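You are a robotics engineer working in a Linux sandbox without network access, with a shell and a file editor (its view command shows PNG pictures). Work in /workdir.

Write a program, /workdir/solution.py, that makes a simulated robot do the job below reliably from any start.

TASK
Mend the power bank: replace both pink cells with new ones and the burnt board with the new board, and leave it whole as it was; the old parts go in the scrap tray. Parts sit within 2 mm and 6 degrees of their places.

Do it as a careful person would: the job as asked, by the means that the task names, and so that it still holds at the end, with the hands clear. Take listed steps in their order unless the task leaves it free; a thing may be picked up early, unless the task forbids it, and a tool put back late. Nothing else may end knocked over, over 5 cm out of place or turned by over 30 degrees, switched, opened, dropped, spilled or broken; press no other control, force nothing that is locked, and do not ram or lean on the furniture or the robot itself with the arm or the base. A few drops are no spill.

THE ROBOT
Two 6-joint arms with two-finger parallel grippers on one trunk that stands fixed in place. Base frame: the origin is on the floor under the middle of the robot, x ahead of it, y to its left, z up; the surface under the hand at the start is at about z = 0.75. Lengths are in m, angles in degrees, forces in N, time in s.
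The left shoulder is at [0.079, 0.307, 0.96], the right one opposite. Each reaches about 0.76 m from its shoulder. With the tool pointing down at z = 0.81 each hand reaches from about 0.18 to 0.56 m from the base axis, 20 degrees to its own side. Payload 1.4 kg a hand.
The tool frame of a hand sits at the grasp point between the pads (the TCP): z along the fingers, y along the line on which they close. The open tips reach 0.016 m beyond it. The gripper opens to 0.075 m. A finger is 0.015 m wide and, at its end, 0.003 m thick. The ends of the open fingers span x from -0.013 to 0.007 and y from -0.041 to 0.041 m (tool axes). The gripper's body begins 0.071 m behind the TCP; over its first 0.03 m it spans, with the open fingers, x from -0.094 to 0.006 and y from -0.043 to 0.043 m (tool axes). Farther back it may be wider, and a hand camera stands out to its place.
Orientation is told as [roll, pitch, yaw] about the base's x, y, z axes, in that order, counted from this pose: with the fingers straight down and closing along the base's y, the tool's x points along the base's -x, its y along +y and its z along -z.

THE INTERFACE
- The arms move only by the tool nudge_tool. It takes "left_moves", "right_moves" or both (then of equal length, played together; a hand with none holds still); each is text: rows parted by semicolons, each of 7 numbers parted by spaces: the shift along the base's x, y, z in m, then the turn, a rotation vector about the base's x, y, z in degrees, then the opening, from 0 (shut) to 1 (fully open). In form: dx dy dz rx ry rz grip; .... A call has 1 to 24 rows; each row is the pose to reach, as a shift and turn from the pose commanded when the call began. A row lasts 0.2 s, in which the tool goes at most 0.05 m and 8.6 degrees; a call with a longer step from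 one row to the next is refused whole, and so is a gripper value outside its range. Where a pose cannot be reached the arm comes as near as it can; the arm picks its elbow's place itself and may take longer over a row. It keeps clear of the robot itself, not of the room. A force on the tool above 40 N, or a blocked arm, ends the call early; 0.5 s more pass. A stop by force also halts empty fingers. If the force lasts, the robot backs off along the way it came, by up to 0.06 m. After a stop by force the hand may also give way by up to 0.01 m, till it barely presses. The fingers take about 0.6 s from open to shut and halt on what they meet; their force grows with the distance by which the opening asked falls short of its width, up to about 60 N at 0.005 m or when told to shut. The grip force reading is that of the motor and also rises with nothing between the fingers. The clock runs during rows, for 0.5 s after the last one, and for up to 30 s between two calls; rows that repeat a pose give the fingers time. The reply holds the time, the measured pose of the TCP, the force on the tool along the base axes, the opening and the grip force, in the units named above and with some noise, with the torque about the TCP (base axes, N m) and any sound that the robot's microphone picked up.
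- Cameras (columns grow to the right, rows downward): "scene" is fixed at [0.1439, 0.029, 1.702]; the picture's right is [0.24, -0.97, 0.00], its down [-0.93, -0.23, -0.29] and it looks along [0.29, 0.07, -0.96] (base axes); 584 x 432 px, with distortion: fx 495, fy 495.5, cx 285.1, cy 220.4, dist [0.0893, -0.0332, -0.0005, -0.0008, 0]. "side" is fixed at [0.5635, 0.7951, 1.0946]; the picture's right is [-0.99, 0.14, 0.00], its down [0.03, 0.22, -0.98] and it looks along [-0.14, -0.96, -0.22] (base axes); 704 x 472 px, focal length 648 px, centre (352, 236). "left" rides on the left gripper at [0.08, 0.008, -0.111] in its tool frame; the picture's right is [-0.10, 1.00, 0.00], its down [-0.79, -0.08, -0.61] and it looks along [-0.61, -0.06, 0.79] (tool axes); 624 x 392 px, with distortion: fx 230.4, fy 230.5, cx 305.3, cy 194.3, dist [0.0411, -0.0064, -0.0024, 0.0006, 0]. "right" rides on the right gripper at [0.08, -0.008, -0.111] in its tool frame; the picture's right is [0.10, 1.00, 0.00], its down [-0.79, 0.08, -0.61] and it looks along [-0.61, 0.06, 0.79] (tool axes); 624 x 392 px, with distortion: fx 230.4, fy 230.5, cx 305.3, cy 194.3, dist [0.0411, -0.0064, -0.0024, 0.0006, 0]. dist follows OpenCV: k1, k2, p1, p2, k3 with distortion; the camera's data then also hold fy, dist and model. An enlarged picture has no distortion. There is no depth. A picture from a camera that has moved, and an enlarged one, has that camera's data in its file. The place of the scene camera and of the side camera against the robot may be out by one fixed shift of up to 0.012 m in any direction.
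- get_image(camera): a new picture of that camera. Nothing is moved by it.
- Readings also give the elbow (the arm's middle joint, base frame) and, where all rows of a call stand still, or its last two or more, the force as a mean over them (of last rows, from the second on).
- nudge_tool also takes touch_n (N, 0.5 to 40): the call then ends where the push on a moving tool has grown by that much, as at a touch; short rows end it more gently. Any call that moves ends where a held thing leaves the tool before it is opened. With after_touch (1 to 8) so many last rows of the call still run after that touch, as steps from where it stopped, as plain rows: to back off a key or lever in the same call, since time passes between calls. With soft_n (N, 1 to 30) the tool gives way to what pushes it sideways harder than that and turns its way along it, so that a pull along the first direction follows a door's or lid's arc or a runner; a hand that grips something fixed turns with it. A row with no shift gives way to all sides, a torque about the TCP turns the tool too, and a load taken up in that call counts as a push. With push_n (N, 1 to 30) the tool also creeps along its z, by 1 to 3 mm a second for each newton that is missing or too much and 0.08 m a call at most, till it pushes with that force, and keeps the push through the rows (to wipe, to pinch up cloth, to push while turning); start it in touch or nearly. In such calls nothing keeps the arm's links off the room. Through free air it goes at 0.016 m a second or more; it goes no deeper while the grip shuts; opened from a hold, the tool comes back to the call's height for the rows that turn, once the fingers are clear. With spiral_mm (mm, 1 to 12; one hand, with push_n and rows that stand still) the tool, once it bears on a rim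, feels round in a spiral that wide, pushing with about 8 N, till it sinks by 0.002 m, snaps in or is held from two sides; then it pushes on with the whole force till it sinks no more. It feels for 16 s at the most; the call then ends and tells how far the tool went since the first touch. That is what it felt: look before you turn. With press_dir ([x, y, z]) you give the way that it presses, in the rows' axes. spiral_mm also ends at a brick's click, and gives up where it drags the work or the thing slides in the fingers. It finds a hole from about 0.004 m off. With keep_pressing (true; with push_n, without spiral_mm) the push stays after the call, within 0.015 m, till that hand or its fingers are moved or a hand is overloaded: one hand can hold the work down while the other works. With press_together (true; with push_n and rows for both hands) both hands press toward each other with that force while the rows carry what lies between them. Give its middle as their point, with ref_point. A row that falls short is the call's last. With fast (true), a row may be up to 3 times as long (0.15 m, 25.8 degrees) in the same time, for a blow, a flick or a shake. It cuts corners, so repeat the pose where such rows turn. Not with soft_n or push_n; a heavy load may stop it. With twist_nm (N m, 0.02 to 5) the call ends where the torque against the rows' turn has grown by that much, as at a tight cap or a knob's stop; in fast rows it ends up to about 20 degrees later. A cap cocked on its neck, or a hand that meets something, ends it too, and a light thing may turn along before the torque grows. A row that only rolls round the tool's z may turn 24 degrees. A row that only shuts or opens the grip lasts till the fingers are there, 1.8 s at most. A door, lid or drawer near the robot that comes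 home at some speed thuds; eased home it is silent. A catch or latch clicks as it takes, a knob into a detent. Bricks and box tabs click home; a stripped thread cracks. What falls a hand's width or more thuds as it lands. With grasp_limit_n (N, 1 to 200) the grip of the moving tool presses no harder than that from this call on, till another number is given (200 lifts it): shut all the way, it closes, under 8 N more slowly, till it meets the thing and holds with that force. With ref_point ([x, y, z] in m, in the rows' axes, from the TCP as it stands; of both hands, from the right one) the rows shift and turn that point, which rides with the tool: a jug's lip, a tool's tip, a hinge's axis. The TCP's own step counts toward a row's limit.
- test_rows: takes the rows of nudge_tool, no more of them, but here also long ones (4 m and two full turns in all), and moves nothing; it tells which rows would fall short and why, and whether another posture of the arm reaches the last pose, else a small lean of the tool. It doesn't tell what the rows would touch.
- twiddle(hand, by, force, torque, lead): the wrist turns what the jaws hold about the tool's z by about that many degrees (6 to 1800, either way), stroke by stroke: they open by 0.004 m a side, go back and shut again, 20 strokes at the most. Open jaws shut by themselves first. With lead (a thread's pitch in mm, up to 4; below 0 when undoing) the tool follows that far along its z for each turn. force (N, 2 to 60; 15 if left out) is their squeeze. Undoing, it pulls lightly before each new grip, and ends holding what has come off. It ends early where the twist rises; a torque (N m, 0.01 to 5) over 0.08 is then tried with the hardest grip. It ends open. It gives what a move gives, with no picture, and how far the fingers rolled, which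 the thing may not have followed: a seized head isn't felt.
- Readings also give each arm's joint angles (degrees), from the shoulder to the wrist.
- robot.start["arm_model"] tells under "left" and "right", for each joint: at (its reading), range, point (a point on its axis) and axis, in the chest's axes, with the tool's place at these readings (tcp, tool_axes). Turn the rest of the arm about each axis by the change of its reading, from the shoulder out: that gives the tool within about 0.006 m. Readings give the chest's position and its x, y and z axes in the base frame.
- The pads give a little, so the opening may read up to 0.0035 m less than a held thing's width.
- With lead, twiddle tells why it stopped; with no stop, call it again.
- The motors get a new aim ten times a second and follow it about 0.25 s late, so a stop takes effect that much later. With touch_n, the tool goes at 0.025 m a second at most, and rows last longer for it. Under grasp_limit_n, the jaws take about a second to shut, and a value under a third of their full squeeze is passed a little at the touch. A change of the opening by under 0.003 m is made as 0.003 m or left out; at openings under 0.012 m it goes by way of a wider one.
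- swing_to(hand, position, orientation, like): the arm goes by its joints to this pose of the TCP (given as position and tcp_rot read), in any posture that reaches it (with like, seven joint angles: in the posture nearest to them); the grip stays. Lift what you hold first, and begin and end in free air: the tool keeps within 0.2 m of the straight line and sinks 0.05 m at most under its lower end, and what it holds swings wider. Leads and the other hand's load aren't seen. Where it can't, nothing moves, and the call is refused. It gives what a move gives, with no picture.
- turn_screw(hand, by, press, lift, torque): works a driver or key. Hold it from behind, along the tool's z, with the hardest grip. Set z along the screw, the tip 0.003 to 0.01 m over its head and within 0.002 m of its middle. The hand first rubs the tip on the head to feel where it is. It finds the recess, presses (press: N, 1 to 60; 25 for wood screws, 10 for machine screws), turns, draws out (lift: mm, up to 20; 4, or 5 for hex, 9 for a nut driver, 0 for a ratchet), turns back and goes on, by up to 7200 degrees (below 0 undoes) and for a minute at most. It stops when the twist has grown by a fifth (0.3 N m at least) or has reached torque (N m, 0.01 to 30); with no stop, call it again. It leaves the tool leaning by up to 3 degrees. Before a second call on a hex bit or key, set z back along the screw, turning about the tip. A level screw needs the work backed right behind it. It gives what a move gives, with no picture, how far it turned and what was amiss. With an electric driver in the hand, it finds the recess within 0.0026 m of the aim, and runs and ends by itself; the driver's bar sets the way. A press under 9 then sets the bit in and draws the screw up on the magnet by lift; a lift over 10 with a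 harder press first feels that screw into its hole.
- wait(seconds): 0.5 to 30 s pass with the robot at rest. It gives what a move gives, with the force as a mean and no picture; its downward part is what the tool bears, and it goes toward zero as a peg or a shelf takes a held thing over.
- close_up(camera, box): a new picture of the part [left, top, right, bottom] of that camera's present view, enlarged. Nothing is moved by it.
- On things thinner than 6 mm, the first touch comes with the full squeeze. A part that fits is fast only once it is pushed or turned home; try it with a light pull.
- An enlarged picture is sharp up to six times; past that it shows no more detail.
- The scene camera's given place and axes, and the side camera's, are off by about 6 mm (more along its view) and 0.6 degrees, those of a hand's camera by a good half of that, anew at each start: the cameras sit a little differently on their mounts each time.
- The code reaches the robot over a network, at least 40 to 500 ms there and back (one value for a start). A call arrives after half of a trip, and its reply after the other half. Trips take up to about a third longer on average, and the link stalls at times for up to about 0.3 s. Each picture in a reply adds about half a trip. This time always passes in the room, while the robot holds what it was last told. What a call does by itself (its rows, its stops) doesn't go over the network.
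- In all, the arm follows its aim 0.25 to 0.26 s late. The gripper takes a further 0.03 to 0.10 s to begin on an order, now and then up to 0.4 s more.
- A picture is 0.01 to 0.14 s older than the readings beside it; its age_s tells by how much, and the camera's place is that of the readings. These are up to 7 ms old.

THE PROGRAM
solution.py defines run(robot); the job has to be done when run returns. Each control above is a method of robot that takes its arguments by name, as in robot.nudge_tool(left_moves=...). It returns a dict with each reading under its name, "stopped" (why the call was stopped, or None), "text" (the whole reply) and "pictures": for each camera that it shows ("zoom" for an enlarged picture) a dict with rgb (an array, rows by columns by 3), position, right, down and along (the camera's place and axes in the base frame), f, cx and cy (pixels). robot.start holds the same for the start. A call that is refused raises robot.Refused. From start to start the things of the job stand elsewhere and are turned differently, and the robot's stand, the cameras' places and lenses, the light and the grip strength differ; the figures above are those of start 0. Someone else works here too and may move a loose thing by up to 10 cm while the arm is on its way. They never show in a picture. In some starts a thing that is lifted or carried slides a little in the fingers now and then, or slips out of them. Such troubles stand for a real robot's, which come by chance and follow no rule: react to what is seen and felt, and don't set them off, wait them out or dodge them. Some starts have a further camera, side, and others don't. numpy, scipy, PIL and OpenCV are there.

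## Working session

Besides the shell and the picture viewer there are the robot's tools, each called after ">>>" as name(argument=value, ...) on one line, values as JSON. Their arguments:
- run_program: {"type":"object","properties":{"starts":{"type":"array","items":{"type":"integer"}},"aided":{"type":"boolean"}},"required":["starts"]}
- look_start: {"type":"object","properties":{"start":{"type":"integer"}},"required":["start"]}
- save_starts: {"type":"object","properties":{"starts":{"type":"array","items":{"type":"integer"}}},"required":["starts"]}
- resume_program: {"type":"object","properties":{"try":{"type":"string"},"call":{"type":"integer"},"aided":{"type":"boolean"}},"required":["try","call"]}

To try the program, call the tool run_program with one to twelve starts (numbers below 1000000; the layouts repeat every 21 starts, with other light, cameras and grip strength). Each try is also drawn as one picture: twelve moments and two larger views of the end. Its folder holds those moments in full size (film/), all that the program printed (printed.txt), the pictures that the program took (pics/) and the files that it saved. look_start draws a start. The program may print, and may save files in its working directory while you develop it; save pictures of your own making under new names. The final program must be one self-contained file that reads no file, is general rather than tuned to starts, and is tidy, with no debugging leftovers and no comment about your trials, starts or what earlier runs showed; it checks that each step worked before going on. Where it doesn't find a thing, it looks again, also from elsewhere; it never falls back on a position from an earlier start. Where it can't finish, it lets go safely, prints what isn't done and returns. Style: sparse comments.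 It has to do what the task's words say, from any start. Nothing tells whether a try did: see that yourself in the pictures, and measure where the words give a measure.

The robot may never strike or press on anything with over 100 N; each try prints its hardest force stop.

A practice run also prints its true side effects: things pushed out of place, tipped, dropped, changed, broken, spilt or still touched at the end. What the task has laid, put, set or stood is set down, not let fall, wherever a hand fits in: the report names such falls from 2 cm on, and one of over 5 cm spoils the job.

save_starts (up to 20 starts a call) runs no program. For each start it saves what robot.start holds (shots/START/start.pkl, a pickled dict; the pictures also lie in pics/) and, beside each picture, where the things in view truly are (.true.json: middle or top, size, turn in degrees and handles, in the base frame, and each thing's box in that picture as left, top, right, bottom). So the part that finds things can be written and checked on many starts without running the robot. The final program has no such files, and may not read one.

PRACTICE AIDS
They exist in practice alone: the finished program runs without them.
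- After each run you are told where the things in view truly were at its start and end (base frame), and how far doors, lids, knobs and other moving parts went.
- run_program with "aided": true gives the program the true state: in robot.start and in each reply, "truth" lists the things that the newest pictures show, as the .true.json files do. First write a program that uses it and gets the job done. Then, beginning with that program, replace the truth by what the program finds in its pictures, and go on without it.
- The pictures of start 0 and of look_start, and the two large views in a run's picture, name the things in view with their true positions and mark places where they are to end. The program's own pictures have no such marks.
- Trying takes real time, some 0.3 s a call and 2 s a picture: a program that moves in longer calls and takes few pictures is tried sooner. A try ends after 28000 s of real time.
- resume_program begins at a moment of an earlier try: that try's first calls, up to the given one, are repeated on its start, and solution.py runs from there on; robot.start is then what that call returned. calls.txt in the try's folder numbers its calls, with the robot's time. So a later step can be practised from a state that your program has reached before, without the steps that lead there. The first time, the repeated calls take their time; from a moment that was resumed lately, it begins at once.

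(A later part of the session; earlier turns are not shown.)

```bash
cd /workdir/src && wc -l * && cat a_geom.py b_arm.py
```

```text
  151 a_geom.py
  276 b_arm.py
  314 c_vision.py
   94 d_shapes.py
   95 e_colour.py
  265 f_sight.py
  213 g_room.py
  171 h_plan.py
  354 i_job.py
 1933 total
"""Mend the power bank: open it, swap both cells and the board, and close it again."""
import copy
import functools
import itertools
import math

import cv2
import numpy as np
from scipy import ndimage
from scipy.spatial import ConvexHull
from scipy.spatial.transform import Rotation

MM = 1e-3
DEG = math.pi / 180
HANDS = ("left", "right")
SIDE = {"left": 1, "right": -1}
UP = np.array([0.0, 0.0, 1.0])


class Trouble(Exception):
    """A step did not work out."""


class Missing(Trouble):
    """A thing is not where it was thought to be."""

    def __init__(self, thing):
        super().__init__("the %s is not to be seen" % thing.name)
        thing.lost = True


# ---------------------------------------------------------------- poses

def rot(vector):
    return cv2.Rodrigues(np.asarray(vector, float).reshape(3, 1))[0]


def rotvec(R):
    return Rotation.from_matrix(R[:3, :3]).as_rotvec()


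def pose(p=(0, 0, 0), R=None):
    T = np.eye(4)
    T[:3, 3] = p
    if R is not None:
        T[:3, :3] = R[:3, :3]
    return T


def turn(axis, degrees):
    a = np.multiply(degrees, DEG)
    i, j = (axis + 1) % 3, (axis + 2) % 3
    T = np.broadcast_to(np.eye(4), a.shape + (4, 4)).copy()
    T[..., i, i] = T[..., j, j] = np.cos(a)
    T[..., i, j], T[..., j, i] = -np.sin(a), np.sin(a)
    return T


def flat(x, y, z, yaw):
    x, y, z, yaw = np.broadcast_arrays(x, y, z, yaw)
    return shifted(turn(2, yaw), np.stack([x, y, z], -1))


def inv(T):
    return pose(-T[:3, :3].T @ T[:3, 3], T[:3, :3].T)


def apply(T, P):
    """Points moved by a pose, or by each of many poses."""
    return np.asarray(P, float) @ np.swapaxes(T[..., :3, :3], -1, -2) + (T[:3, 3] if T.ndim == 2 else T[..., None, :3, 3])


def shifted(T, d):
    T = T.copy()
    T[..., :3, 3] += d
    return T


def nudged(T, step):
    return pose(T[:3, 3] + step[:3], rot(step[3:]) @ T[:3, :3])


def gap(A, B):
    """Shift and turn, in outer axes, that take B to A."""
    return np.r_[A[:3, 3] - B[:3, 3], rotvec(A[:3, :3] @ B[:3, :3].T)]


def yaw_of(T):
    return math.atan2(T[1, 0], T[0, 0]) / DEG


def tilt_of(T):
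    return math.acos(min(1.0, max(-1.0, T[2, 2]))) / DEG


def wrap(degrees):
    return (degrees + 180) % 360 - 180


def norm(v):
    return float(np.linalg.norm(v))


def unit(v):
    v = np.asarray(v, float)
    return v / np.maximum(np.linalg.norm(v, axis=-1, keepdims=True), 1e-12)


def ramp(value, low, high):
    return np.clip((value - low) / (high - low), 0, 1)


class Solid:
    """A convex body, as corners and half-spaces."""

    def __init__(self, corners, planes=None):
        self.corners = np.asarray(corners, float)
        if planes is None:
            planes = np.unique(ConvexHull(self.corners).equations.round(6), axis=0)
        self.planes = planes

    def at(self, T, grow=0.0):
        n = self.planes[:, :3] @ T[:3, :3].T
        return Solid(apply(T, self.corners), np.c_[n, self.planes[:, 3] - n @ T[:3, 3] - grow])

    def distance(self, P):
        return (P @ self.planes[:, :3].T + self.planes[:, 3]).max(axis=-1)

    def hides(self, eye, P, slack=0.4 * MM):
        ray = P - eye
        start = self.planes[:, :3] @ eye + self.planes[:, 3]
        rate = ray @ self.planes[:, :3].T
        rate[np.abs(rate) < 1e-12] = 1e-12
        t = -start / rate
        enter = np.where(rate < 0, t, 0).max(axis=1)
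        leave = np.where(rate > 0, t, 1).min(axis=1)
        return (np.minimum(leave, 1) - enter) * np.linalg.norm(ray, axis=1) > slack


def block(x, y, z):
    """A box from its spans in mm."""
    return Solid(np.array(list(itertools.product(x, y, z))) * MM)


def prism(profile, y):
    return Solid(np.array([(x, side, z) for x, z in profile for side in y]) * MM)


def rod(x, radius):
    a = np.arange(12) * math.pi / 6
    return Solid(np.array([(e, radius * math.cos(t), radius * math.sin(t)) for e in x for t in a]) * MM)


# ---------------------------------------------------------------- the arms

DOWN = np.diag([-1.0, 1.0, -1.0, 1.0])
WRIST = np.array([-0.044, 0.0, -0.1663])
UPPER, FORE, NECK, BEND = 0.264, 0.2522, 0.074, 13.77
LIMITS = np.array([[-148, 173], [-88, 118], [2, 175], [-88, 88], [2, 178], [-118, 118]], float)
STIFFNESS = np.array([80, 80, 80, 10, 10, 10.0]) * DEG
FRICTION = np.array([0.14, 0.30, 0.15, 0.13, 0.22, 0.2])
OPEN, TIP = 75.0, 16.0
PARK = np.array([-12.0, -20, 88, 84, 90, 0])


def root(hand):
    return np.array([0.06, 0.3 * SIDE[hand], 0.96])


def ik(hand, T):
    """Joint angles for tool poses; out of reach, the arm comes out straight."""
    side = SIDE[hand]
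    x, y, z = np.moveaxis(T[..., :3, 3] + T[..., :3, :3] @ WRIST - root(hand), -1, 0)
    heading = np.arctan2(y, x) / DEG
    M = turn(2, -heading) @ T @ DOWN
    pitch, roll = np.arctan2(M[..., 0, 2], M[..., 2, 2]), np.arctan2(M[..., 1, 0], M[..., 1, 1])
    lean = -np.arcsin(np.clip(M[..., 1, 2], -1, 1))
    r, z = np.hypot(x, y) - 0.02 + NECK * np.sin(pitch), z + NECK * np.cos(pitch)
    d = np.hypot(r, z)
    e = np.arccos(np.clip((d * d - UPPER ** 2 - FORE ** 2) / (2 * UPPER * FORE), -1, 1))
    shoulder = 90 - (np.arctan2(z, r) + np.arctan2(FORE * np.sin(e), UPPER + FORE * np.cos(e))) / DEG
    elbow = BEND + e / DEG
    return np.stack([-side * heading, shoulder, elbow, 180 + pitch / DEG - shoulder - elbow,
                     90 + side * lean / DEG, side * roll / DEG], -1)


def links(hand, q):
    """Tool pose, the joints' places and the joints' axes."""
    side = SIDE[hand]
    q = np.moveaxis(np.asarray(q, float), -1, 0)
    A = turn(2, -side * q[0])
    ahead, across, up = (A[..., :3, i] for i in range(3))
    pitch = q[1] + q[2] + q[3]
    places = [root(hand) + 0 * up]
    for length, rise in ((0.02, 0 * pitch), (UPPER, 90 - q[1]), (FORE, 90 + BEND - q[1] - q[2]), (NECK, 90 - pitch)):
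        places.append(places[-1] + length * (ahead * np.cos(rise * DEG)[..., None] + up * np.sin(rise * DEG)[..., None]))
    B = A @ turn(1, pitch - 180)
    T = B @ turn(0, side * (q[4] - 90)) @ turn(2, side * q[5]) @ DOWN
    T[..., :3, 3] = places[-1] - T[..., :3, :3] @ WRIST
    axes = [-side * up, across, across, across, side * B[..., :3, 0], -side * T[..., :3, 2]]
    return T, np.stack(places + places[-1:], -2), np.stack(axes, -2)


def fk(hand, q):
    return links(hand, q)[0]


def jacobian(hand, q):
    T, places, axes = links(hand, q)
    return np.vstack([np.cross(axes, T[:3, 3] - places).T, axes.T])


def posture_cost(q):
    """Grows as joints near their limits or the elbow nears straight."""
    room = np.minimum(q - LIMITS[:, 0] - (0, 0, 30, 0, 0, 0), LIMITS[:, 1] - q + (0, 0, 0, 8, 0, 0))
    return (4 * np.maximum(0, 1.5 - room / 12) ** 2 + 5 * np.maximum(0, 6 - room)).sum(-1)


def between(A, B, t):
    return nudged(A, t * gap(B, A))


class Estimate:
    """One Kalman filter for the arms' errors, the cameras' mounts and the places of things."""

    def __init__(self):
        self.P = np.zeros((0, 0))
        self.value, self.slot = {}, {}

    def set(self, key, value, sigma):
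        if key not in self.slot:
            self.slot[key] = slice(len(self.P), len(self.P) + 6)
            self.P = np.pad(self.P, (0, 6))
        self.value[key] = value
        self.fade(key, np.zeros(6), sigma)

    def fade(self, key, keep, sigma):
        s = self.slot[key]
        self.P[s] *= keep[:, None]
        self.P[:, s] *= keep
        self.P[s, s] += np.diag(np.square(sigma))

    def matrix(self, parts):
        H = np.zeros((6, len(self.P)))
        for key, block in parts.items():
            H[:, self.slot[key]] = block
        return H

    def doubt(self, parts):
        H = self.matrix(parts)
        return H @ self.P @ H.T

    def update(self, parts, miss, noise):
        H = self.matrix(parts)
        K = self.P @ H.T @ np.linalg.inv(H @ self.P @ H.T + noise)
        step = K @ miss
        keep = np.eye(len(self.P)) - K @ H
        self.P = keep @ self.P @ keep.T + K @ noise @ K.T
        for key, s in self.slot.items():
            v = self.value[key]
            self.value[key] = nudged(v, step[s]) if v.ndim == 2 else v + step[s]


def sigmas(shift, height, tilt, yaw):
    return np.array([shift * MM, shift * MM, height * MM, tilt * DEG, tilt * DEG, yaw * DEG])


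def lever(r):
    """Takes a small motion to the same motion about a point r further on."""
    A = np.eye(6)
    A[:3, 3:] = np.cross(r, np.eye(3))
    return A


class Link:
    """The robot and its latest readings."""

    def __init__(self, robot):
        self.robot = robot
        self.now = dict(robot.start)
        self.heard = ""

    def call(self, name, **arguments):
        reply = getattr(self.robot, name)(**arguments)
        self.now.update(reply)
        self.heard += "".join(line for line in reply.get("text", "").splitlines() if line.startswith("heard"))
        return reply


class Arm:
    PLAY = np.array([0.14, 0.08, 0.08, 0.12, 0.12, 0.12])
    PLAY_SPAN = np.array([0.3, 4, 4, 4, 2, 2])

    def __init__(self, link, estimate, hand):
        self.link, self.estimate, self.hand = link, estimate, hand
        self.opening, self.aim, self.lag, self.load = OPEN, self.joints, np.zeros(6), None
        estimate.set((hand, "zero"), np.zeros(6), [1.2, 1.2, 1.2, 2.5, 1.5, 2.0])
        estimate.set((hand, "play"), np.zeros(6), self.PLAY)
        estimate.set((hand, "mount"), np.eye(4), sigmas(4, 4, 0.4, 0.4))

    @property
    def reading(self):
        now = self.link.now
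        R = Rotation.from_euler("xyz", now[self.hand + "_tcp_rot"], degrees=True).as_matrix()
        return pose(now[self.hand + "_position"], R) @ DOWN

    @property
    def joints(self):
        return ik(self.hand, self.reading)

    @property
    def error(self):
        return self.estimate.value[self.hand, "zero"] + self.estimate.value[self.hand, "play"]

    @property
    def q(self):
        return self.joints + self.error

    @property
    def T(self):
        return fk(self.hand, self.q)

    @property
    def mount(self):
        return self.estimate.value[self.hand, "mount"]

    @property
    def width(self):
        return self.link.now[self.hand + "_gripper_width"] / MM

    @property
    def force(self):
        """The force that the soft joints put on what the tool touches."""
        J = jacobian(self.hand, self.joints)[:3]
        torque = (self.aim - self.joints) * STIFFNESS
        w = 1 / (FRICTION * STIFFNESS)
        return np.linalg.lstsq((J * w).T, torque * w, rcond=None)[0]

    def joints_for(self, T):
        return ik(self.hand, T) - self.error

    def above(self, T, height):
        """The pose so many mm over T, drawn towards the shoulder if the arm would be too straight."""
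        T = shifted(T, UP * height * MM)
        back = unit((root(self.hand) - T[:3, 3]) * (1, 1, 0))
        for _ in range(int(height / 4)):
            if self.joints_for(T)[2] < 39:
                T = shifted(T, back * MM)
        return T

    def rest(self):
        self.link.call("wait", seconds=0.5)

    def settle(self):
        """Make the commanded pose known again by aiming at the pose that is read."""
        now = self.link.now
        aim = self.joints
        try:
            self.link.call("swing_to", hand=self.hand, position=list(now[self.hand + "_position"]),
                           orientation=list(now[self.hand + "_tcp_rot"]), like=list(now[self.hand + "_joint angles"]))
        except self.link.robot.Refused:
            pass
        self.aim = aim

    def play(self, aims):
        """Run through joint aims, one row each."""
        before, stopped = self.joints, None
        for i in range(0, len(aims), 18):
            start = fk(self.hand, self.aim)
            rows = [np.r_[gap(fk(self.hand, q), start) / np.repeat([1, DEG], 3), self.opening / OPEN]
                    for q in aims[i:i + 18]]
            text = "; ".join(" ".join("%.6f" % v for v in row) for row in rows)
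            reply = self.link.call("nudge_tool", **{self.hand + "_moves": text})
            self.aim = aims[i:i + 18][-1]
            stopped = reply["stopped"] or ("out of reach" if "out of reach" in reply["text"] else None)
            if stopped:
                self.settle()
                break
        keep = np.exp(-np.abs(self.joints - before) / self.PLAY_SPAN)
        self.estimate.value[self.hand, "play"] *= keep
        self.estimate.fade((self.hand, "play"), keep, self.PLAY * np.sqrt(1 - keep ** 2))
        if self.load and self.opening == 0 and self.width < self.load.width - 5:
            raise Trouble("the %s slipped from the fingers" % self.load.name)
        if stopped:
            raise Trouble("the %s arm was stopped: %s" % (self.hand, stopped))

    def glide(self, corners, step=0.03, least=3):
        """Move the aim through joint-space corners, easing in and out."""
        knots = [self.aim]
        for corner in corners:
            knots += list(np.linspace(knots[-1], corner, 9)[1:])
        poses = [fk(self.hand, q) for q in knots]
        moves = np.array([gap(b, a) for a, b in zip(poses, poses[1:])])
        turns = np.maximum(np.linalg.norm(moves[:, 3:], axis=1) / DEG, np.abs(np.diff(knots, axis=0)).max(1))
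        rows = np.maximum(np.linalg.norm(moves[:, :3], axis=1) / step, turns / min(6.5, step / 0.0035))
        way = np.r_[0, np.cumsum(rows + 1e-9)]
        count = max(least, math.ceil(way[-1]) + 2)
        speed = np.minimum(np.minimum(np.arange(1, count + 1), np.arange(count, 0, -1)), 3)
        stops = np.cumsum(speed) / speed.sum() * way[-1]
        self.play(list(np.array([np.interp(stops, way, column) for column in np.array(knots).T]).T))

    def move(self, T, step=0.012):
        """Take the tool along a straight line to T, leading the joints by their friction."""
        start = self.T
        if posture_cost(self.joints_for(T)) > 70:
            raise Trouble("a pose is out of reach")
        count = 1 + int(norm(gap(T, start)[:3]) / 0.01)
        path = [self.joints_for(between(start, T, (i + 1) / count)) for i in range(count)]
        self.lag = np.clip((path[-1] - self.joints) / 0.5, -1, 1) * FRICTION
        self.glide([q + self.lag for q in path], step)

    def creep(self, T, gain=0.6):
        """A short step to T that makes up for how the joints have been trailing their aim."""
        self.lag += gain * (self.aim - self.joints - self.lag)
        self.glide([self.joints_for(T) + self.lag], 0.004, 2)

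    def press(self, force, step=0.012):
        """Lean on what the tool touches with this force."""
        J = jacobian(self.hand, self.joints)[:3]
        self.glide([self.joints + J.T @ force / STIFFNESS], step)

    def relax(self):
        self.glide([self.joints], 0.02)

    def grip(self, opening):
        self.opening = min(OPEN, max(0.0, opening))
        self.play([self.aim] * 3)
```

```bash
cd /workdir/src && cat c_vision.py d_shapes.py
```

```text
# ---------------------------------------------------------------- fitting shapes to pictures

class View:
    """A picture and the pose of its camera (x right, y down, z along)."""

    def __init__(self, picture, camera=None):
        self.rgb = np.asarray(picture["rgb"]).astype(np.float32)
        self.camera = camera
        self.T = self.given = camera_pose(picture)
        self.f = np.array([picture["f"], picture.get("fy", picture["f"])], float)
        self.c = np.array([picture["cx"], picture["cy"]], float)
        self.dist = picture.get("dist")
        self.size = np.array(self.rgb.shape[1::-1])
        self.smooth = {}

    @property
    def eye(self):
        return self.T[:3, 3]

    def project(self, P):
        Q = (np.asarray(P, float) - self.eye) @ self.T[:3, :3]
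        u = Q[..., :2] / np.maximum(Q[..., 2:], 1e-3)
        if self.dist is not None:
            k1, k2, p1, p2 = self.dist[:4]
            x, y = u[..., 0], u[..., 1]
            r = x * x + y * y
            s = 1 + k1 * np.minimum(r, 3) + k2 * np.minimum(r, 3) ** 2
            u = np.stack([x * s + 2 * p1 * x * y + p2 * (r + 2 * x * x),
                          y * s + p1 * (r + 2 * y * y) + 2 * p2 * x * y], -1)
        return u * self.f + self.c

    def inside(self, u, margin=0):
        return np.all((u >= margin) & (u <= self.size - 1 - margin), axis=-1)

    def shows(self, P, margin=0):
        return self.inside(self.project(P), margin) & (unit(P - self.eye) @ self.T[:3, 2] > 0.4)

    def sample(self, u, blur=0.0):
        if blur not in self.smooth:
            self.smooth[blur] = cv2.GaussianBlur(self.rgb, (0, 0), blur) if blur else self.rgb
        grid = np.clip(u, -1, 4000).reshape(len(u), -1, 2).astype(np.float32)
        out = cv2.remap(self.smooth[blur], grid, None, cv2.INTER_LINEAR, borderMode=cv2.BORDER_REPLICATE)
        return out.reshape(u.shape[:-1] + (3,))


def camera_pose(picture):
    u, _, vt = np.linalg.svd(np.c_[picture["right"], picture["down"], picture["along"]])
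    return pose(picture["position"], u @ vt)


WIDE, CLOSE = (3.5, 2.2, 1.4, 0.8, 0.6), (1.4, 0.9, 0.6)
LIGHT, DARK = (1 / 3,) * 3, (-1 / 3,) * 3


def edge(a, b, out, colour, step=2.0, weight=1.0):
    """Rows of point, tangent, outward side, colour contrast and weight along a line given in mm."""
    a, b = np.array(a, float), np.array(b, float)
    length = norm(b - a)
    n = max(1, int(length / step))
    t = (np.arange(n)[:, None] + 0.5) / n
    t = 0.5 + (t - 0.5) * max(0.0, 1 - 1.0 / length)
    return np.c_[(a + t * (b - a)) * MM, np.tile(np.r_[unit(b - a), unit(out), colour, weight], (n, 1))]


class Facets:
    """The outline of a convex solid. A shaded one also shows creases, and no edge of a face seen edge-on."""

    def __init__(self, solid, colour, step=2.0, weight=1.0, shaded=False, skip=()):
        self.shaded, self.middle = shaded, solid.corners.mean(0)
        on = np.abs(solid.corners @ solid.planes[:, :3].T + solid.planes[:, 3]) < 0.01 * MM
        names = ["xXyYzZ"[2 * np.abs(n).argmax() + (n.sum() > 0)] if np.abs(n).max() > 0.99 else ""
                 for n in solid.planes[:, :3]]
        self.edges = []
        for pair in itertools.combinations(range(len(names)), 2):
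            ends = solid.corners[on[:, pair].all(1)] / MM
            if len(ends) < 2 or any(set(word) <= {names[i] for i in pair} for word in skip):
                continue
            planes, along = solid.planes[list(pair)], unit(ends[-1] - ends[0])
            depths = [np.linalg.norm(np.cross(solid.corners[on[:, i]] - ends[0] * MM, along), axis=1).max() for i in pair]
            line = ends[0], ends[-1], planes[:, :3].sum(0)
            self.edges.append((planes, np.array(depths), edge(*line, colour, step, weight),
                               edge(*line, LIGHT, step, -0.5 * weight)))

    def rows(self, eye, focal):
        scale = focal / np.square(eye - self.middle).sum()
        lines = []
        for planes, depths, outline, crease in self.edges:
            widths = (planes[:, :3] @ eye + planes[:, 3]) * depths * scale
            if self.shaded and any(1 < w < 4 for w in widths):
                continue
            if (widths[0] > 0) != (widths[1] > 0):
                lines.append(outline)
            elif self.shaded and widths.min() > 1:
                lines.append(crease)
        return lines


class Drum:
    """The outline of a cylinder along x; bands are (from, to, colour) in mm, rings (x, side, colour)."""

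    def __init__(self, radius, bands, rings, centre=(0, 0)):
        self.radius, self.bands, self.rings, self.centre = radius, bands, rings, np.array([0.0, *centre])
        self.ends = {-1: bands[0][0], 1: bands[-1][1]}

    def rows(self, eye, focal):
        e, r = eye / MM - self.centre, self.radius
        towards, half = math.atan2(e[2], e[1]), math.acos(min(1.0, r / math.hypot(e[1], e[2])))
        lines = []
        for a in (towards - half, towards + half):
            out = np.array([0, math.cos(a), math.sin(a)])
            for start, end, colour in self.bands:
                lines.append(edge(self.centre + r * out + (start, 0, 0), self.centre + r * out + (end, 0, 0),
                                  out, colour))
        for x, side, colour in self.rings:
            facing = x == self.ends[side] and side * (e[0] - x) > 0
            a = towards + (math.pi + np.linspace(-1, 1, 16) * (math.pi - half) * 0.9 if facing
                           else np.linspace(-1, 1, 14) * half * 0.85)
            out = np.c_[0 * a, np.cos(a), np.sin(a)]
            lines.append(np.c_[(self.centre + r * out + (x, 0, 0)) * MM, np.cross((1, 0, 0), out),
                               out * facing + (side, 0, 0), np.tile(np.r_[colour, 1.5], (len(a), 1))])
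        return lines


class Marks:
    """Lines that stay where they are from any side; with facing, they count only when seen from that side."""

    def __init__(self, *lines, facing=None):
        self.lines, self.facing = list(lines), facing

    def rows(self, eye, focal):
        if self.facing is not None and unit(eye - self.lines[0][0, :3]) @ self.facing < 0.25:
            return []
        return self.lines


def patch(points, colour, step=2.0, weight=1.0, facing=None):
    """The border of a flat convex mark, from its corners in mm."""
    P = np.array(points, float)
    lines = []
    for a, b in zip(P, np.roll(P, -1, 0)):
        out, along = a - P.mean(0), unit(b - a)
        lines.append(edge(a, b, out - (out @ along) * along, colour, step, weight))
    return Marks(*lines, facing=facing)


def oblong(x, y, z):
    return [(x[0], y[0], z), (x[1], y[0], z), (x[1], y[1], z), (x[0], y[1], z)]


class Placed:
    """A shape as a part of a larger one."""

    def __init__(self, shape, T):
        self.shape, self.T = shape, T

    def rows(self, eye, focal):
        rows = self.shape.rows(apply(inv(self.T), eye), focal).copy()
        rows[:, :9] = (rows[:, :9].reshape(-1, 3, 3) @ self.T[:3, :3].T).reshape(-1, 9)
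        rows[:, :3] += self.T[:3, 3]
        return [rows]


class Shape:
    """Outlines to fit, solids that hide, and paint: (hue, x span, y span) in mm as seen from above."""

    def __init__(self, parts, solids, paint=(), bulk=None):
        self.parts, self.solids, self.paint = parts, solids, list(paint)
        self.corners = np.vstack([solid.corners for solid in solids])
        self.low, self.high = self.corners.min(0), self.corners.max(0)
        self.bulk = [(solid.corners.min(0), solid.corners.max(0)) for solid in bulk] if bulk else [(self.low, self.high)]

    def rows(self, eye, focal):
        return np.vstack([np.zeros((0, 13))] + [r for part in self.parts for r in part.rows(eye, focal)])

    def outline(self, view, T, hidden_by=()):
        eye = apply(inv(T), view.eye)
        rows = self.rows(eye, view.f[0])
        keep = np.ones(len(rows), bool)
        for solid in self.solids:
            keep &= ~solid.hides(eye, rows[:, :3] + 0.3 * MM * rows[:, 6:9], 0.8 * MM)
        P = apply(T, rows[:, :3])
        for solid in hidden_by:
            keep &= ~solid.hides(view.eye, P)
        return rows[keep & view.inside(view.project(P), 4)]

    def at(self, T, grow=0.0):
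        return [solid.at(T, grow) for solid in self.solids]

    def joined(self, others):
        """This shape with others, given as (shape, pose), fixed to it."""
        return Shape(self.parts + [Placed(*other) for other in others],
                     self.solids + [solid for shape, T in others for solid in shape.at(T)],
                     self.paint + [(hue, np.add(x, T[0, 3] / MM), np.add(y, T[1, 3] / MM))
                                   for shape, T in others for hue, x, y in shape.paint])


def edge_normals(view, T, rows):
    P = apply(T, rows[:, :3])
    u = view.project(P)
    along = unit(view.project(P + 1e-4 * rows[:, 3:6] @ T[:3, :3].T) - u)
    n = np.c_[-along[:, 1], along[:, 0]]
    out = view.project(P + 1e-4 * rows[:, 6:9] @ T[:3, :3].T) - u
    return u, along, n * np.where((n * out).sum(1) < 0, -1, 1)[:, None]


def pixel_motion(view, T, rows):
    """How each point moves in the picture for a small shift and turn of the shape."""
    P = apply(T, rows[:, :3])
    u = view.project(P)
    D = np.stack([(view.project(P + 1e-5 * e) - u) / 1e-5 for e in np.eye(3)], -1)
    return np.concatenate([D, np.cross((P - T[:3, 3])[:, None], D)], -1)


def contrast(inner, outer, rows):
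    """Relative step in the wanted colour from outside to inside; weight below 0 takes either sign."""
    shape = (len(rows),) + (1,) * (inner.ndim - 2)
    step = ((inner - outer) * rows[:, 9:12].reshape(shape + (3,))).sum(-1)
    step = np.where(rows[:, 12].reshape(shape) < 0, np.abs(step), step)
    return step, step / ((inner + outer).mean(-1) / 2 + 25)


def search(view, shape, T, hidden_by, reach, swing, count):
    """The few level shifts and turns of the shape at which its outline matches best."""
    rows = shape.outline(view, T, hidden_by)
    if len(rows) < 8:
        return [T]
    rows = rows[np.linspace(0, len(rows) - 1, min(len(rows), 170)).astype(int)]
    centre = apply(T, rows[:, :3]).mean(0)
    u, _, n = edge_normals(view, T, rows)
    J = pixel_motion(view, T, rows)
    pivot = lever(T[:3, 3] - centre)
    scale = view.f[0] / norm(centre - view.eye)
    step = max(1.2 / scale, 0.45 * MM, reach / 10)
    arm = max(np.linalg.norm(apply(T, rows[:, :3]) - centre, axis=1).max(), 0.01)
    shifts = np.arange(-round(reach / step), round(reach / step) + 1) * step
    half = min(9, round(swing * DEG * arm / step / 1.3))
    turns = np.linspace(-swing, swing, 2 * half + 1) * DEG if half else np.zeros(1)
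    grid = np.array([(x, y, 0, 0, 0, a) for x in shifts for y in shifts for a in turns]) @ pivot.T
    at = u[:, None] + (J @ grid.T).transpose(0, 2, 1)
    width = round(max(1.2, 0.7 * step * scale), 1)
    _, c = contrast(view.sample(at - width * n[:, None], width * 0.7),
                    view.sample(at + width * n[:, None], width * 0.7), rows)
    score = (np.abs(rows[:, 12]) @ (c / (np.abs(c) + 0.25))).reshape(len(shifts), len(shifts), -1)
    peaks = np.flatnonzero(score == ndimage.maximum_filter(score, 3))
    return [nudged(T, grid[i]) for i in peaks[np.argsort(-score.ravel()[peaks])[:count]]]


def find_edges(view, T, rows, reach):
    """For each outline point: its normal, the pixel where the edge is, and how clear it is."""
    u, along, n = edge_normals(view, T, rows)
    s = np.arange(-reach - 2, reach + 2.1, 0.5)
    t = np.linspace(-2, 2, 5)
    at = u[:, None, None] + s[None, :, None, None] * n[:, None, None] + t[None, None, :, None] * along[:, None, None]
    profile = view.sample(at, 0.7).mean(2)
    step, c = contrast(profile[:, :-4], profile[:, 4:], rows)
    s = s[2:-2]
    peak = np.zeros_like(step, bool)
    peak[:, 1:-1] = (step[:, 1:-1] >= step[:, :-2]) & (step[:, 1:-1] > step[:, 2:]) & (step[:, 1:-1] > 0)
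    merit = np.where(peak, np.sqrt(np.abs(c)) * np.exp(-0.5 * (s / reach) ** 2), 0)
    k = np.clip(merit.argmax(1), 1, len(s) - 2)
    i = np.arange(len(rows))
    a, b, d = step[i, k - 1], step[i, k], step[i, k + 1]
    offset = s[k] + 0.5 * np.clip((a - d) / np.minimum(2 * (a - 2 * b + d), -1e-6), -0.5, 0.5)
    clear = np.where(merit[i, k] > 0, np.clip((c[i, k] - 0.025) / 0.12, 0, 1), 0)
    return n, u + offset[:, None] * n, clear


class Fit:
    def __init__(self, T, info=None, share=0.0, count=0, merit=-1.0):
        self.T, self.share, self.count, self.merit = T, share, count, merit
        self.info = np.zeros((6, 6)) if info is None else info


def spread(shift, height, tilt, yaw):
    """Information matrix of a pose known within these mm and degrees."""
    return np.diag(sigmas(shift, height, tilt, yaw) ** -2)


def refine(view, shape, T, anchor, prior, hidden_by, rounds):
    """Draw the outline onto the nearest edges, looking for them within so many mm in each round."""
    scale = view.f[0] * MM / norm(T[:3, 3] - view.eye)
    for i, reach in enumerate(rounds):
        if i < 2:
            rows = shape.outline(view, T, hidden_by)
        if len(rows) < 8:
            return Fit(T)
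        width = max(2.5, round(reach * scale))
        n, found, clear = find_edges(view, T, rows, width)
        J = np.einsum("ni,nij->nj", n, pixel_motion(view, T, rows))
        weight = np.abs(rows[:, 12])
        miss = (n * (found - view.project(apply(T, rows[:, :3])))).sum(1)
        step, pull = np.zeros(6), prior @ gap(anchor, T)
        for tolerance in width * np.array([0.9, 0.6, 0.45, 0.4]):
            w = clear * weight / (0.8 + 0.1 * width) ** 2 / (1 + ((miss - J @ step) / tolerance) ** 2) ** 2
            info = (J * w[:, None]).T @ J
            step = np.linalg.solve(info + prior, J.T @ (w * miss) + pull)
        T, miss = nudged(T, step), np.abs(miss - J @ step) / max(1.3, 0.4 * scale)
    good = (miss < 1) & (clear > 0.3)
    merit = (weight * clear / (1 + miss ** 4)).sum() / (weight.sum() + 10)
    return Fit(T, info, float(weight[good].sum() / weight.sum()), int(good.sum()), float(merit))


def fit(view, shape, T, prior, hidden_by=(), reach=3 * MM, swing=3.0):
    """The pose near T at which a shape best matches the edges in the picture."""
    def best(start, reach, swing, rounds):
        starts = search(view, shape, start, hidden_by, reach, swing, 4)
        return max((refine(view, shape, S, T, prior, hidden_by, rounds) for S in starts), key=lambda f: f.merit)

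    if reach <= 4 * MM:
        return best(T, reach, swing, CLOSE)
    rough = best(T, reach, swing, WIDE)
    return max(rough, best(rough.T, 3 * MM, min(swing, 3.0), CLOSE), key=lambda f: f.merit)


# ---------------------------------------------------------------- what the things look like (mm)

TABLE = 0.75
PINK, RED, GREEN = (0.8, -0.3, 0.0), (1.0, -0.5, -0.5), (-0.6, 1.0, -0.4)
YELLOW, BLUE, BROWN = (0.3, 0.7, -1.0), (-1.0, 0.0, 1.0), (0.9, 0.3, -0.8)


def both(make):
    return [make(1), make(-1)]


def span(a, b, side):
    return tuple(sorted((a * side, b * side)))


@functools.lru_cache(None)
def finger_shape(width):
    front = np.array([(4.1, 2.67, 16), (4.57, 7.57, -12.1), (4.96, 18.95, -40)])
    back = np.array([(-6.1, 0, 16), (-19.1, 0, 1.6), (-31.2, 0, -18)])
    lines, solids = [], []
    for s in (1, -1):
        def put(P):
            return (np.asarray(P, float) + (0, width / 2, 0)) * (1, s, 1)
        for i in (0, 1):
            lines.append(edge(*put(front[i:i + 2]), (0, s, 0), DARK, 1.5))
            if width > 40:
                lines.append(edge(*put(back[i:i + 2]), (0, -s, 0), DARK, 1.5, 0.5))
        lines.append(edge(*put([(4.1, 0, 16), (4.1, 1.6, 16)]), (0.7, 0, 0.7), DARK, 0.4, 2))
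        for ends in (((16, -6, 2.7), (-12, -34, 7.6)), ((-12, -34, 7.6), (-62, -96, 27))):
            solids.append(Solid(put([(x, y, z) for z, rear, thick in ends for x in (5, rear) for y in (0, thick)]) * MM))
    solids.append(block((-96, 12), (-50, 50), (-200, -68)))
    return Shape([Marks(*lines)], solids)


def cell_shape(colour, band, hue):
    drum = Drum(9, [(-31.7, 23.6, colour), (23.6, 31, RED)], [(-31.7, -1, colour), (23.6, 1, band), (31, 1, RED)])
    return Shape([drum], [rod((-31.7, 31), 8.8)], [(hue, (-31, 23), (-8, 8)), ("red", (24, 32), (-8, 8))])


def board_shape(card, hue):
    plate = block((-10.5, 10.5), (-22.5, 22.5), (0, 1.8))
    shells = both(lambda s: block((-10.7, 2.6), span(8.4, 21.2, s), (1.8, 7.8)))
    parts = [Facets(plate, card, 1.5)] + [Facets(solid, LIGHT, 1.5, skip=("z", "x")) for solid in shells]
    parts += both(lambda s: patch([(-10.7, y * s, z) for y, z in ((8.9, 2.2), (20.7, 2.2), (20.7, 6.9), (8.9, 6.9))], DARK, 1.5))
    chips = [block((3, 10), (-3.5, 3.5), (1.6, 6)), block((-11, -5), (-4, 4), (1.6, 4.5))]
    paint = [(hue, (3, 10.5), (-22, 22)), (hue, (-5, 3), (-8, 8))] + both(lambda s: ("pale", (-10, 2), span(9, 21, s)))
    return Shape(parts, [plate] + chips + shells, paint)


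def case_shape():
    profile = np.array([(32.7, 2), (36.5, 2), (36.5, 17.7), (34.1, 17.7), (32.7, 15.5)])
    parts = [patch(oblong((42.6, 60.2), (-21.6, 21.6), 26.5), LIGHT, 2.0, -0.5),
             patch([(-64.7, y, z) for y, z in ((-28.5, 0), (28.5, 0), (28.5, 8), (-28.5, 8))], DARK, 1.5, facing=(-1, 0, 0))]
    parts += both(lambda s: patch([(x, 28.5 * s, z) for x, z in ((-64.7, 0), (38, 0), (38, 8), (-64.7, 8))], DARK, 3.0, 0.7,
                                  facing=(0, s, 0)))
    solids = [block((-64.5, -62.5), (-28, 28), (0, 8)), block((-64.5, 38), (-28, 28), (0, 2)),
              prism([(38, 0), (66, 0), (66, 24), (63, 26.4), (41, 26.4), (38, 24)], (-28.5, 28.5))]
    for y in (16, -16):
        plus, minus = (prism(profile * (s, 1), (y - 6, y + 6)) for s in (1, -1))
        solids += [plus, minus, block((-64.5, 38), span(26.4, 28.3, y / 16), (0, 8))]
        parts += [Facets(plus, RED, 1.2, skip=("z",)), Facets(prism(profile[2:] * (-1, 1), (y - 6, y + 6)), LIGHT, 0.7),
                  patch(oblong((-22.5, -17.9), (y + 1, y + 4.6), 3.2), LIGHT, 1.0),
                  patch(oblong((20.6, 22.6), (y - 4.5, y + 4.5), 3.2), RED, 1.0)]
    return Shape(parts, solids, [("dark", (39, 66), (-28, 28))])


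def clip_shape():
    plate, stem = block((-6.7, 6.7), (-25.1, 25.1), (12.4, 13.9)), block((-6.8, 6.8), (-5.3, 5.3), (0, 12.4))
    lips = both(lambda s: block((-6.7, 6.7), span(23.8, 25.1, s), (9.4, 12.4)))
    return Shape([Facets(plate, YELLOW, 1.5)] + [Facets(solid, YELLOW, 1.5, skip=("Z",)) for solid in [stem] + lips],
                 [plate, stem] + lips, [("yellow", (-6.7, 6.7), (-25, 25))])


def lid_shape():
    body = block((-51.7, 51.7), (-28.7, 28.7), (0, 17.6))
    return Shape([Facets(body, LIGHT, shaded=True, skip=("xz", "Xz")),
                  patch([(38, -8.2, 17.6), (38, 8.2, 17.6), (48, 0, 17.6)], DARK, 1.5)],
                 [body], [("white", (-51, 51), (-28, 28))])


def tray_shape():
    walls = (both(lambda s: block(span(45.5, 50, s), (-62.5, 62.5), (0, 30)))
             + both(lambda s: block((-50, 50), span(58, 62.5, s), (0, 30))))
    body = block((-50, 50), (-62.5, 62.5), (0, 30))
    return Shape([Facets(body, RED, 3.0, skip=("xy", "xY", "Xy", "XY"))], walls, [("red", (-50, 50), (-62, 62))], walls)


CASE, CLIP, LID, TRAY = case_shape(), clip_shape(), lid_shape(), tray_shape()
OLD_CELL, NEW_CELL = cell_shape(PINK, (0, 0.3, 0.7), "pink"), cell_shape(GREEN, (-0.7, 0.7, 0), "green")
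OLD_BOARD, NEW_BOARD = board_shape(BROWN, "brown"), board_shape(BLUE, "blue")
SEATS = {"lid": pose((-0.0139, 0, 0.0087)), "clip": pose((0, 0, 0.0098)), "board": pose((-0.0504, 0, 0.0087)),
         "left cell": pose((0.0002, 0.016, 0.0129)), "right cell": pose((0.0002, -0.016, 0.0129))}
```

```bash
cd /workdir/src && cat e_colour.py f_sight.py
```

```text
# ---------------------------------------------------------------- spotting things by their colours

HUES = {
    "green": lambda r, b, light: ramp(np.minimum(-r, -b), 0.1, 0.35),
    "red": lambda r, b, light: ramp(np.minimum(r, r - b), 0.35, 0.7),
    "pink": lambda r, b, light: ramp(np.minimum(r, r + b + 0.08), 0.1, 0.22) * ramp(light, -0.2, 0.15) * ramp(r, 0.8, 0.6),
    "yellow": lambda r, b, light: ramp(-b - r, 0.25, 0.55) * ramp(r, -0.2, 0.0),
    "blue": lambda r, b, light: ramp(b - r, 0.05, 0.5) * ramp(b, -0.05, 0.15),
    "brown": lambda r, b, light: ramp(-b, 0.17, 0.35) * ramp(r, -0.1, 0.05) * ramp(light, 0.6, 0.3),
    "white": lambda r, b, light: ramp(light, 0.3, 0.6) * ramp(np.hypot(r - 0.06, b + 0.12), 0.25, 0.15),
    "pale": lambda r, b, light: ramp(light, 0.05, 0.45),
    "dark": lambda r, b, light: ramp(-light, 0.1, 0.4),
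}


def tones(rgb):
    """Redness, blueness and lightness, on log scales."""
    r, g, b = np.moveaxis(np.log(rgb + 6), -1, 0)
    return np.stack([r - g, b - g, (r + g + b) / 3], -1)


def usual_tone(samples):
    """The commonest tone among the darker samples: that of the bench mat."""
    dim = samples[samples[:, 2] <= np.percentile(samples[:, 2], 75)]
    dim = dim[::1 + len(dim) // 1500]
    near = np.linalg.norm(dim[:, None, :2] - dim[:, :2], axis=-1) < 0.035
    return np.median(dim[near[near.sum(1).argmax()]], 0)


def hue_at(view, hue, P):
    """How much of a hue a view shows at a grid of points."""
    tone = tones(view.sample(view.project(P), 0.6)) - view.mat
    return (HUES[hue](*np.moveaxis(tone, -1, 0)) * view.shows(P)).astype(np.float32)


def grid(x, y, z, step):
    X, Y = np.meshgrid(np.arange(*x, step), np.arange(*y, step), indexing="ij")
    return np.stack([X, Y, np.full_like(X, z)], -1)


def stencil(paint, yaw, step, alone):
    """Weights that favour a hue on these patches and, with alone, its absence round them."""
    half = math.ceil((max(math.hypot(np.abs(x).max(), np.abs(y).max()) for _, x, y in paint) + 7) * MM / step)
    P = grid(*[(-half * step, (half + 0.5) * step)] * 2, 0.0, step) @ turn(2, yaw)[:3, :3] / MM
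    out = np.min([np.maximum(np.abs(P[..., 0] - np.mean(x)) - np.ptp(x) / 2, np.abs(P[..., 1] - np.mean(y)) - np.ptp(y) / 2)
                  for _, x, y in paint], axis=0)
    inner, ring = ramp(out, 1, -1), ramp(np.abs(out - 4.5), 3.5, 2)
    return (inner / inner.sum() - alone * ring / ring.sum()).astype(np.float32)


def hue_shares(shape):
    areas = {}
    for hue, x, y in shape.paint:
        areas[hue] = areas.get(hue, 0) + np.ptp(x) * np.ptp(y)
    return {hue: area ** 0.5 / sum(a ** 0.5 for a in areas.values()) for hue, area in areas.items()}


def candidates(view, shape, z, window, count=14):
    """The level poses in a window of the bench at which a view shows a shape's colours best."""
    step = 2 * MM if norm(shape.high - shape.low) < 0.09 else 3 * MM
    P = grid(*window, z + 0.8 * shape.high[2], step)
    yaws = np.arange(0, 360, 10)
    score = np.ones((len(yaws),) + P.shape[:2], np.float32)
    shares = hue_shares(shape)
    for hue, share in shares.items():
        image, paint = hue_at(view, hue, P), [p for p in shape.paint if p[0] == hue]
        main = hue == max(shares, key=shares.get)
        for i, yaw in enumerate(yaws):
            match = cv2.filter2D(image, -1, stencil(paint, yaw, step, main), borderType=cv2.BORDER_CONSTANT)
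            score[i] *= (np.maximum(match, 0) + (0 if main else 0.1)) ** share
    tops = np.argwhere((score == ndimage.maximum_filter(score, (9, 9, 9), mode=("wrap", "nearest", "nearest"))) & (score > 0.22))
    tops = tops[np.argsort(-score[tuple(tops.T)])[:count]]
    return [flat(*P[i, j, :2], z, yaws[k]) for k, i, j in tops]


def painted(view, shape, T):
    """How well a view bears out a shape's paint at T."""
    total = 0.0
    for hue, share in hue_shares(shape).items():
        P = np.vstack([grid(np.multiply(x, MM), np.multiply(y, MM), 0.7 * shape.high[2], 1.5 * MM).reshape(-1, 3)
                       for name, x, y in shape.paint if name == hue])
        total += share * hue_at(view, hue, apply(T, P)[None]).mean()
    return total


def bottle_votes(view, ground):
    """For each place on the bench: how much a bottle's label, blue over green, shows above it."""
    towards = np.arctan2(*np.moveaxis((view.eye - ground)[..., 1::-1], -1, 0))
    votes = 0
    for a in np.linspace(-0.9, 0.9, 7):
        P = ground + 0.04 * np.stack([np.cos(towards + a), np.sin(towards + a), 0 * towards], -1)
        votes += np.minimum(hue_at(view, "blue", P + 0.193 * UP), hue_at(view, "green", P + 0.168 * UP)) / 7
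    return votes


# ---------------------------------------------------------------- keeping track of things

def innovation(found, T, prior, noise):
    """What the picture alone says of the step from T to the fitted pose, and how far that can be trusted."""
    covariance = np.linalg.inv(found.info + spread(500, 500, 500, 500))
    miss = covariance @ (found.info + prior) @ gap(found.T, T)
    return miss, covariance * max(1, found.count / 15) + np.diag(noise ** 2)


class Thing:
    """Something on the bench: loose, in a hand, or riding on a base (seated in the case, or in the tray)."""

    def __init__(self, name, kind, shape):
        self.name, self.kind, self.shape = name, kind, shape
        self.rest = TABLE + {"cell": 9 * MM, "board": 6 * MM}.get(kind, 0)
        self.lost, self.width = True, 0.0
        self.base = self.offset = self.seat = self.arm = self.before_camera = self.as_taken = None

    @property
    def in_hand(self):
        return self.arm.mount @ self.before_camera

    def freed(self):
        if self.arm:
            self.arm.load = None
        self.base = self.seat = self.arm = None
        self.lost = False

    def taken(self, arm, in_hand):
        self.freed()
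        self.arm, arm.load, self.width = arm, self, arm.width
        self.before_camera = self.as_taken = inv(arm.mount) @ in_hand

    def rides(self, base, offset, seat=None):
        self.freed()
        self.base, self.offset, self.seat = base, offset, seat


class Sight:
    def __init__(self, robot):
        self.link, self.estimate = Link(robot), Estimate()
        self.arms = {hand: Arm(self.link, self.estimate, hand) for hand in HANDS}
        self.case = Thing("power bank", "case", CASE)
        self.things = []
        self.lenses = {}
        for camera in ("scene",) + HANDS:
            picture = (robot.start.get("pictures") or {}).get(camera)
            if picture is None:
                picture = self.link.call("get_image", camera=camera)["pictures"][camera]
            lens = View(picture)
            if camera in HANDS:
                lens.T = inv(self.arms[camera].reading) @ lens.T
            self.lenses[camera] = lens
        self.estimate.set("scene", self.lenses["scene"].T, sigmas(7, 10, 0.7, 0.7))

    def where(self, thing):
        if thing.arm:
            return thing.arm.T @ thing.in_hand
        if thing.base:
            return self.where(thing.base) @ thing.offset
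        return self.estimate.value[thing]

    def note(self, thing, T, sigma):
        """The thing now lies loose at about T."""
        thing.freed()
        self.estimate.set(thing, T, sigma)
        if thing not in self.things:
            self.things.append(thing)

    def shape_of(self, thing):
        if thing is not self.case:
            return thing.shape
        seated = [t for t in self.things if t.seat]
        shown = [t for t in seated if t.seat == "lid"] or seated
        return CASE.joined([(t.shape, SEATS[t.seat]) for t in shown])

    def placed(self, camera, given):
        """The true pose of a camera, from the one that its picture gives."""
        if camera == "scene":
            return self.estimate.value["scene"] @ inv(self.lenses["scene"].T) @ given
        arm = self.arms[camera]
        return arm.T @ self.estimate.value[camera, "mount"] @ inv(arm.reading) @ given

    def lens(self, camera, tool=None):
        """The view of a camera as it stands, or with its hand at the pose tool; it holds no new picture."""
        view = copy.copy(self.lenses[camera])
        if camera == "scene":
            view.T = self.estimate.value["scene"]
        else:
            view.T = (self.arms[camera].T if tool is None else tool) @ self.estimate.value[camera, "mount"] @ view.T
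        return view

    def snap(self, camera, points=None, margin=0.01):
        """A new picture from a camera at rest, enlarged to the given points."""
        for _ in range(3):
            if points is None:
                picture = self.link.call("get_image", camera=camera)["pictures"][camera]
            else:
                picture = self.link.call("close_up", camera=camera, box=self.frame(camera, points, margin))["pictures"]["zoom"]
            if camera == "scene":
                break
            arm = self.arms[camera]
            if norm(apply(arm.reading, self.lenses[camera].eye) - picture["position"]) < 0.9 * MM:
                break
            arm.rest()
        view = View(picture, camera)
        view.T = self.placed(camera, view.given)
        return view

    def frame(self, camera, points, margin):
        lens = self.lens(camera)
        u = lens.project(points)
        scale = lens.f[0] / norm(np.mean(points, 0) - lens.eye)
        low, high = np.maximum(u.min(0) - margin * scale, 0), np.minimum(u.max(0) + margin * scale, lens.size)
        half = lens.size * np.clip(((high - low) / lens.size).max(), max(1 / 6, 0.18 * MM * scale), 1) / 2
        middle = np.clip((low + high) / 2, half, lens.size - half)
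        return [int(v) for v in np.r_[middle - half, middle + half]]

    def blockers(self, thing, T):
        solids = []
        for arm in self.arms.values():
            solids += finger_shape(round(arm.width)).at(arm.T, 1.0 * MM)
        for other in self.things:
            if other is not thing and not other.lost and not (other.seat and thing is self.case):
                there = self.where(other)
                if norm(there[:3, 3] - T[:3, 3]) < 0.16:
                    solids += other.shape.at(there, 0.8 * MM if other.arm else 0.0)
        return solids

    def errors(self, camera, thing):
        """How the filter's unknowns move a thing against the camera."""
        p = self.where(thing)[:3, 3]
        if camera == "scene":
            return {thing: np.eye(6), "scene": -lever(p - self.estimate.value["scene"][:3, 3])}
        arm = self.arms[camera]
        T = arm.T
        A = lever(p - T[:3, 3])
        joints = -A @ jacobian(camera, arm.q) * DEG
        return {thing: np.eye(6), (camera, "zero"): joints, (camera, "play"): joints,
                (camera, "mount"): -A @ np.kron(np.eye(2), T[:3, :3])}

    def doubt(self, camera, thing):
        return math.sqrt(self.estimate.doubt(self.errors(camera, thing))[:3, :3].trace())

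    def measure(self, view, thing, stray=0.2):
        """Fit a loose thing, which may have strayed by so many mm, and tell the filter; True if it was seen."""
        T = self.where(thing)
        self.estimate.fade(thing, np.ones(6), sigmas(stray, 0, 0, stray * 0.7))
        shape, hidden = self.shape_of(thing), self.blockers(thing, T)
        best = None
        for extra in (1.0, 6.0):
            doubt = 2 * self.estimate.doubt(self.errors(view.camera, thing)) + np.diag(sigmas(extra, 1, 0.4, extra) ** 2)
            prior = np.linalg.inv(doubt)
            found = fit(view, shape, T, prior, hidden, reach=min(0.035, 1.7 * math.sqrt(doubt[:3, :3].trace()) + MM),
                        swing=min(15.0, 2 * math.sqrt(doubt[5, 5]) / DEG + 1))
            if found.count >= 25 and found.merit >= (best[0].merit + 0.08 if best else 0.5):
                best = found, prior
                if found.merit >= 0.62:
                    break
        if best:
            self.learn(view, thing, *best)
        return best is not None

    def learn(self, view, thing, found, prior):
        T = self.where(thing)
        parts = self.errors(view.camera, thing)
        far = norm(T[:3, 3] - view.eye)
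        miss, noise = innovation(found, T, prior, sigmas(0.1 + 0.6 * far, 0.15 + 1.5 * far, 0.4, 0.1))
        if miss @ np.linalg.solve(self.estimate.doubt(parts) + noise, miss) > 14:
            level = np.clip(gap(found.T, T), -0.05, 0.3)
            self.estimate.fade(thing, np.ones(6), sigmas(norm(level[:3]) / MM, 0, 0, abs(level[5]) / DEG + 0.3))
        self.estimate.update(parts, miss, noise)
        view.T = self.placed(view.camera, view.given)

    def look(self, camera, thing, stray=0.2):
        """Measure a thing, and what the camera's hand holds, in a new picture."""
        T = self.where(thing)
        points = apply(T, self.shape_of(thing).corners)
        load = self.arms[camera].load if camera in HANDS else None
        if load and norm(self.where(load)[:3, 3] - T[:3, 3]) < 0.08:
            points = np.vstack([points, apply(self.where(load), load.shape.corners)])
        else:
            load = None
        view = self.snap(camera, points, 0.006 + 2 * self.doubt(camera, thing) + 2 * stray * MM)
        if load:
            self.measure_held(view, load)
        return self.measure(view, thing, stray)

    def measure_held(self, view, thing):
        """Fit a thing between the fingers, where it may have slid; True if it was seen there."""
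        tool = thing.arm.T
        T = tool @ thing.arm.mount @ thing.as_taken
        axes = np.kron(np.eye(2), tool[:3, :3])
        firm, slid = (axes @ np.diag(np.r_[np.array([slide, 0.8, slide]) * MM, np.array([1.5, pitch, 1.5]) * DEG] ** 2) @ axes.T
                      for slide, pitch in ((1.2, 0.8), (5.0, 8.0)))
        hidden = self.blockers(thing, T)
        for doubt, reach in ((3 * firm, 3.5 * MM), (slid, 12 * MM)):
            prior = np.linalg.inv(doubt)
            found = fit(view, thing.shape, T, prior, hidden, reach=reach, swing=2)
            if found.merit >= 0.55 and found.count >= 20:
                break
        else:
            return False
        miss, noise = innovation(found, T, prior, sigmas(0.15, 0.15, 0.4, 0.2))
        doubt = firm if miss @ np.linalg.solve(firm + noise, miss) < 14 else slid
        thing.before_camera = inv(tool @ thing.arm.mount) @ nudged(T, doubt @ np.linalg.solve(doubt + noise, miss))
        if doubt is slid:
            thing.as_taken = thing.before_camera
        return True

    def see_fingers(self, arm):
        """Find how the hand's camera sits, from the outline of the fingers."""
        key = arm.hand, "mount"
        shape = finger_shape(round(arm.width, 1))
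        view = self.snap(arm.hand, apply(arm.T, [(0.004, y, z) for y in (-0.05, 0.05) for z in (0.016, -0.03)]))
        view.T = inv(arm.T) @ view.T
        doubt = self.estimate.doubt({key: np.eye(6)})
        prior = np.linalg.inv(doubt + np.diag(sigmas(0.3, 0.3, 0.1, 0.1) ** 2))
        outline = Shape(shape.parts, shape.solids[-1:])
        found = fit(view, outline, np.eye(4), prior, reach=2.5 * math.sqrt(doubt[1, 1]) + 2 * MM, swing=0)
        if found.share < 0.6:
            return False
        self.estimate.update({key: -np.eye(6)}, *innovation(found, np.eye(4), prior, sigmas(0.2, 0.2, 0.3, 0.3)))
        return True

    def overview(self, camera):
        """A whole picture, with the tone that the mat has in it."""
        view = self.snap(camera)
        P = grid((0.22, 0.7), (-0.32, 0.36), TABLE, 6 * MM).reshape(-1, 3)
        keep = view.shows(P)
        for arm in self.arms.values():
            for solid in finger_shape(round(arm.width)).at(arm.T, 3 * MM):
                keep &= ~solid.hides(view.eye, P)
        view.mat = usual_tone(tones(view.sample(view.project(P[keep] if keep.sum() > 50 else P)[None], 1.0))[0])
        return view

    def spot(self, view, thing, window):
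        """Search a window of an overview for a thing and make sure of it close up; True if it was found."""
        shape = self.shape_of(thing)
        twins = [self.where(t) for t in self.things if t.shape is thing.shape and t is not thing and not t.lost]

        def fresh(T):
            return all(norm((T - twin)[:2, 3]) > 0.014 for twin in twins)

        height, tilt = {"cell": (3, 5), "board": (6, 2), "clip": (2, 2), "lid": (1.5, 1)}.get(thing.kind, (0.3, 0.2))
        prior = spread(10, height + 4, tilt + (1 if view.camera == "scene" else 3), 10)
        starts = list(filter(fresh, candidates(view, shape, thing.rest, window)))
        for _ in range(3):
            if not starts:
                break
            lead = starts[0]
            group = [T for T in starts if norm((T - lead)[:2, 3]) < 0.025][:2] + [lead @ turn(2, 180)]
            starts = [T for T in starts if norm((T - lead)[:2, 3]) >= 0.025]
            zoom = self.snap(view.camera, apply(lead, shape.corners), 0.02)
            zoom.mat = view.mat
            found, T = max(((fit(zoom, shape, T, prior, self.blockers(thing, T), 9 * MM, 10), T) for T in group),
                           key=lambda pair: pair[0].merit + 0.4 * painted(zoom, shape, pair[0].T))
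            if found.merit >= 0.5 and found.count >= 25 and fresh(found.T) and painted(zoom, shape, found.T) > 0.55:
                self.note(thing, T, sigmas(40, height, tilt, 15))
                self.learn(zoom, thing, found, prior)
                view.T = self.placed(view.camera, view.given)
                return True
        return False
```

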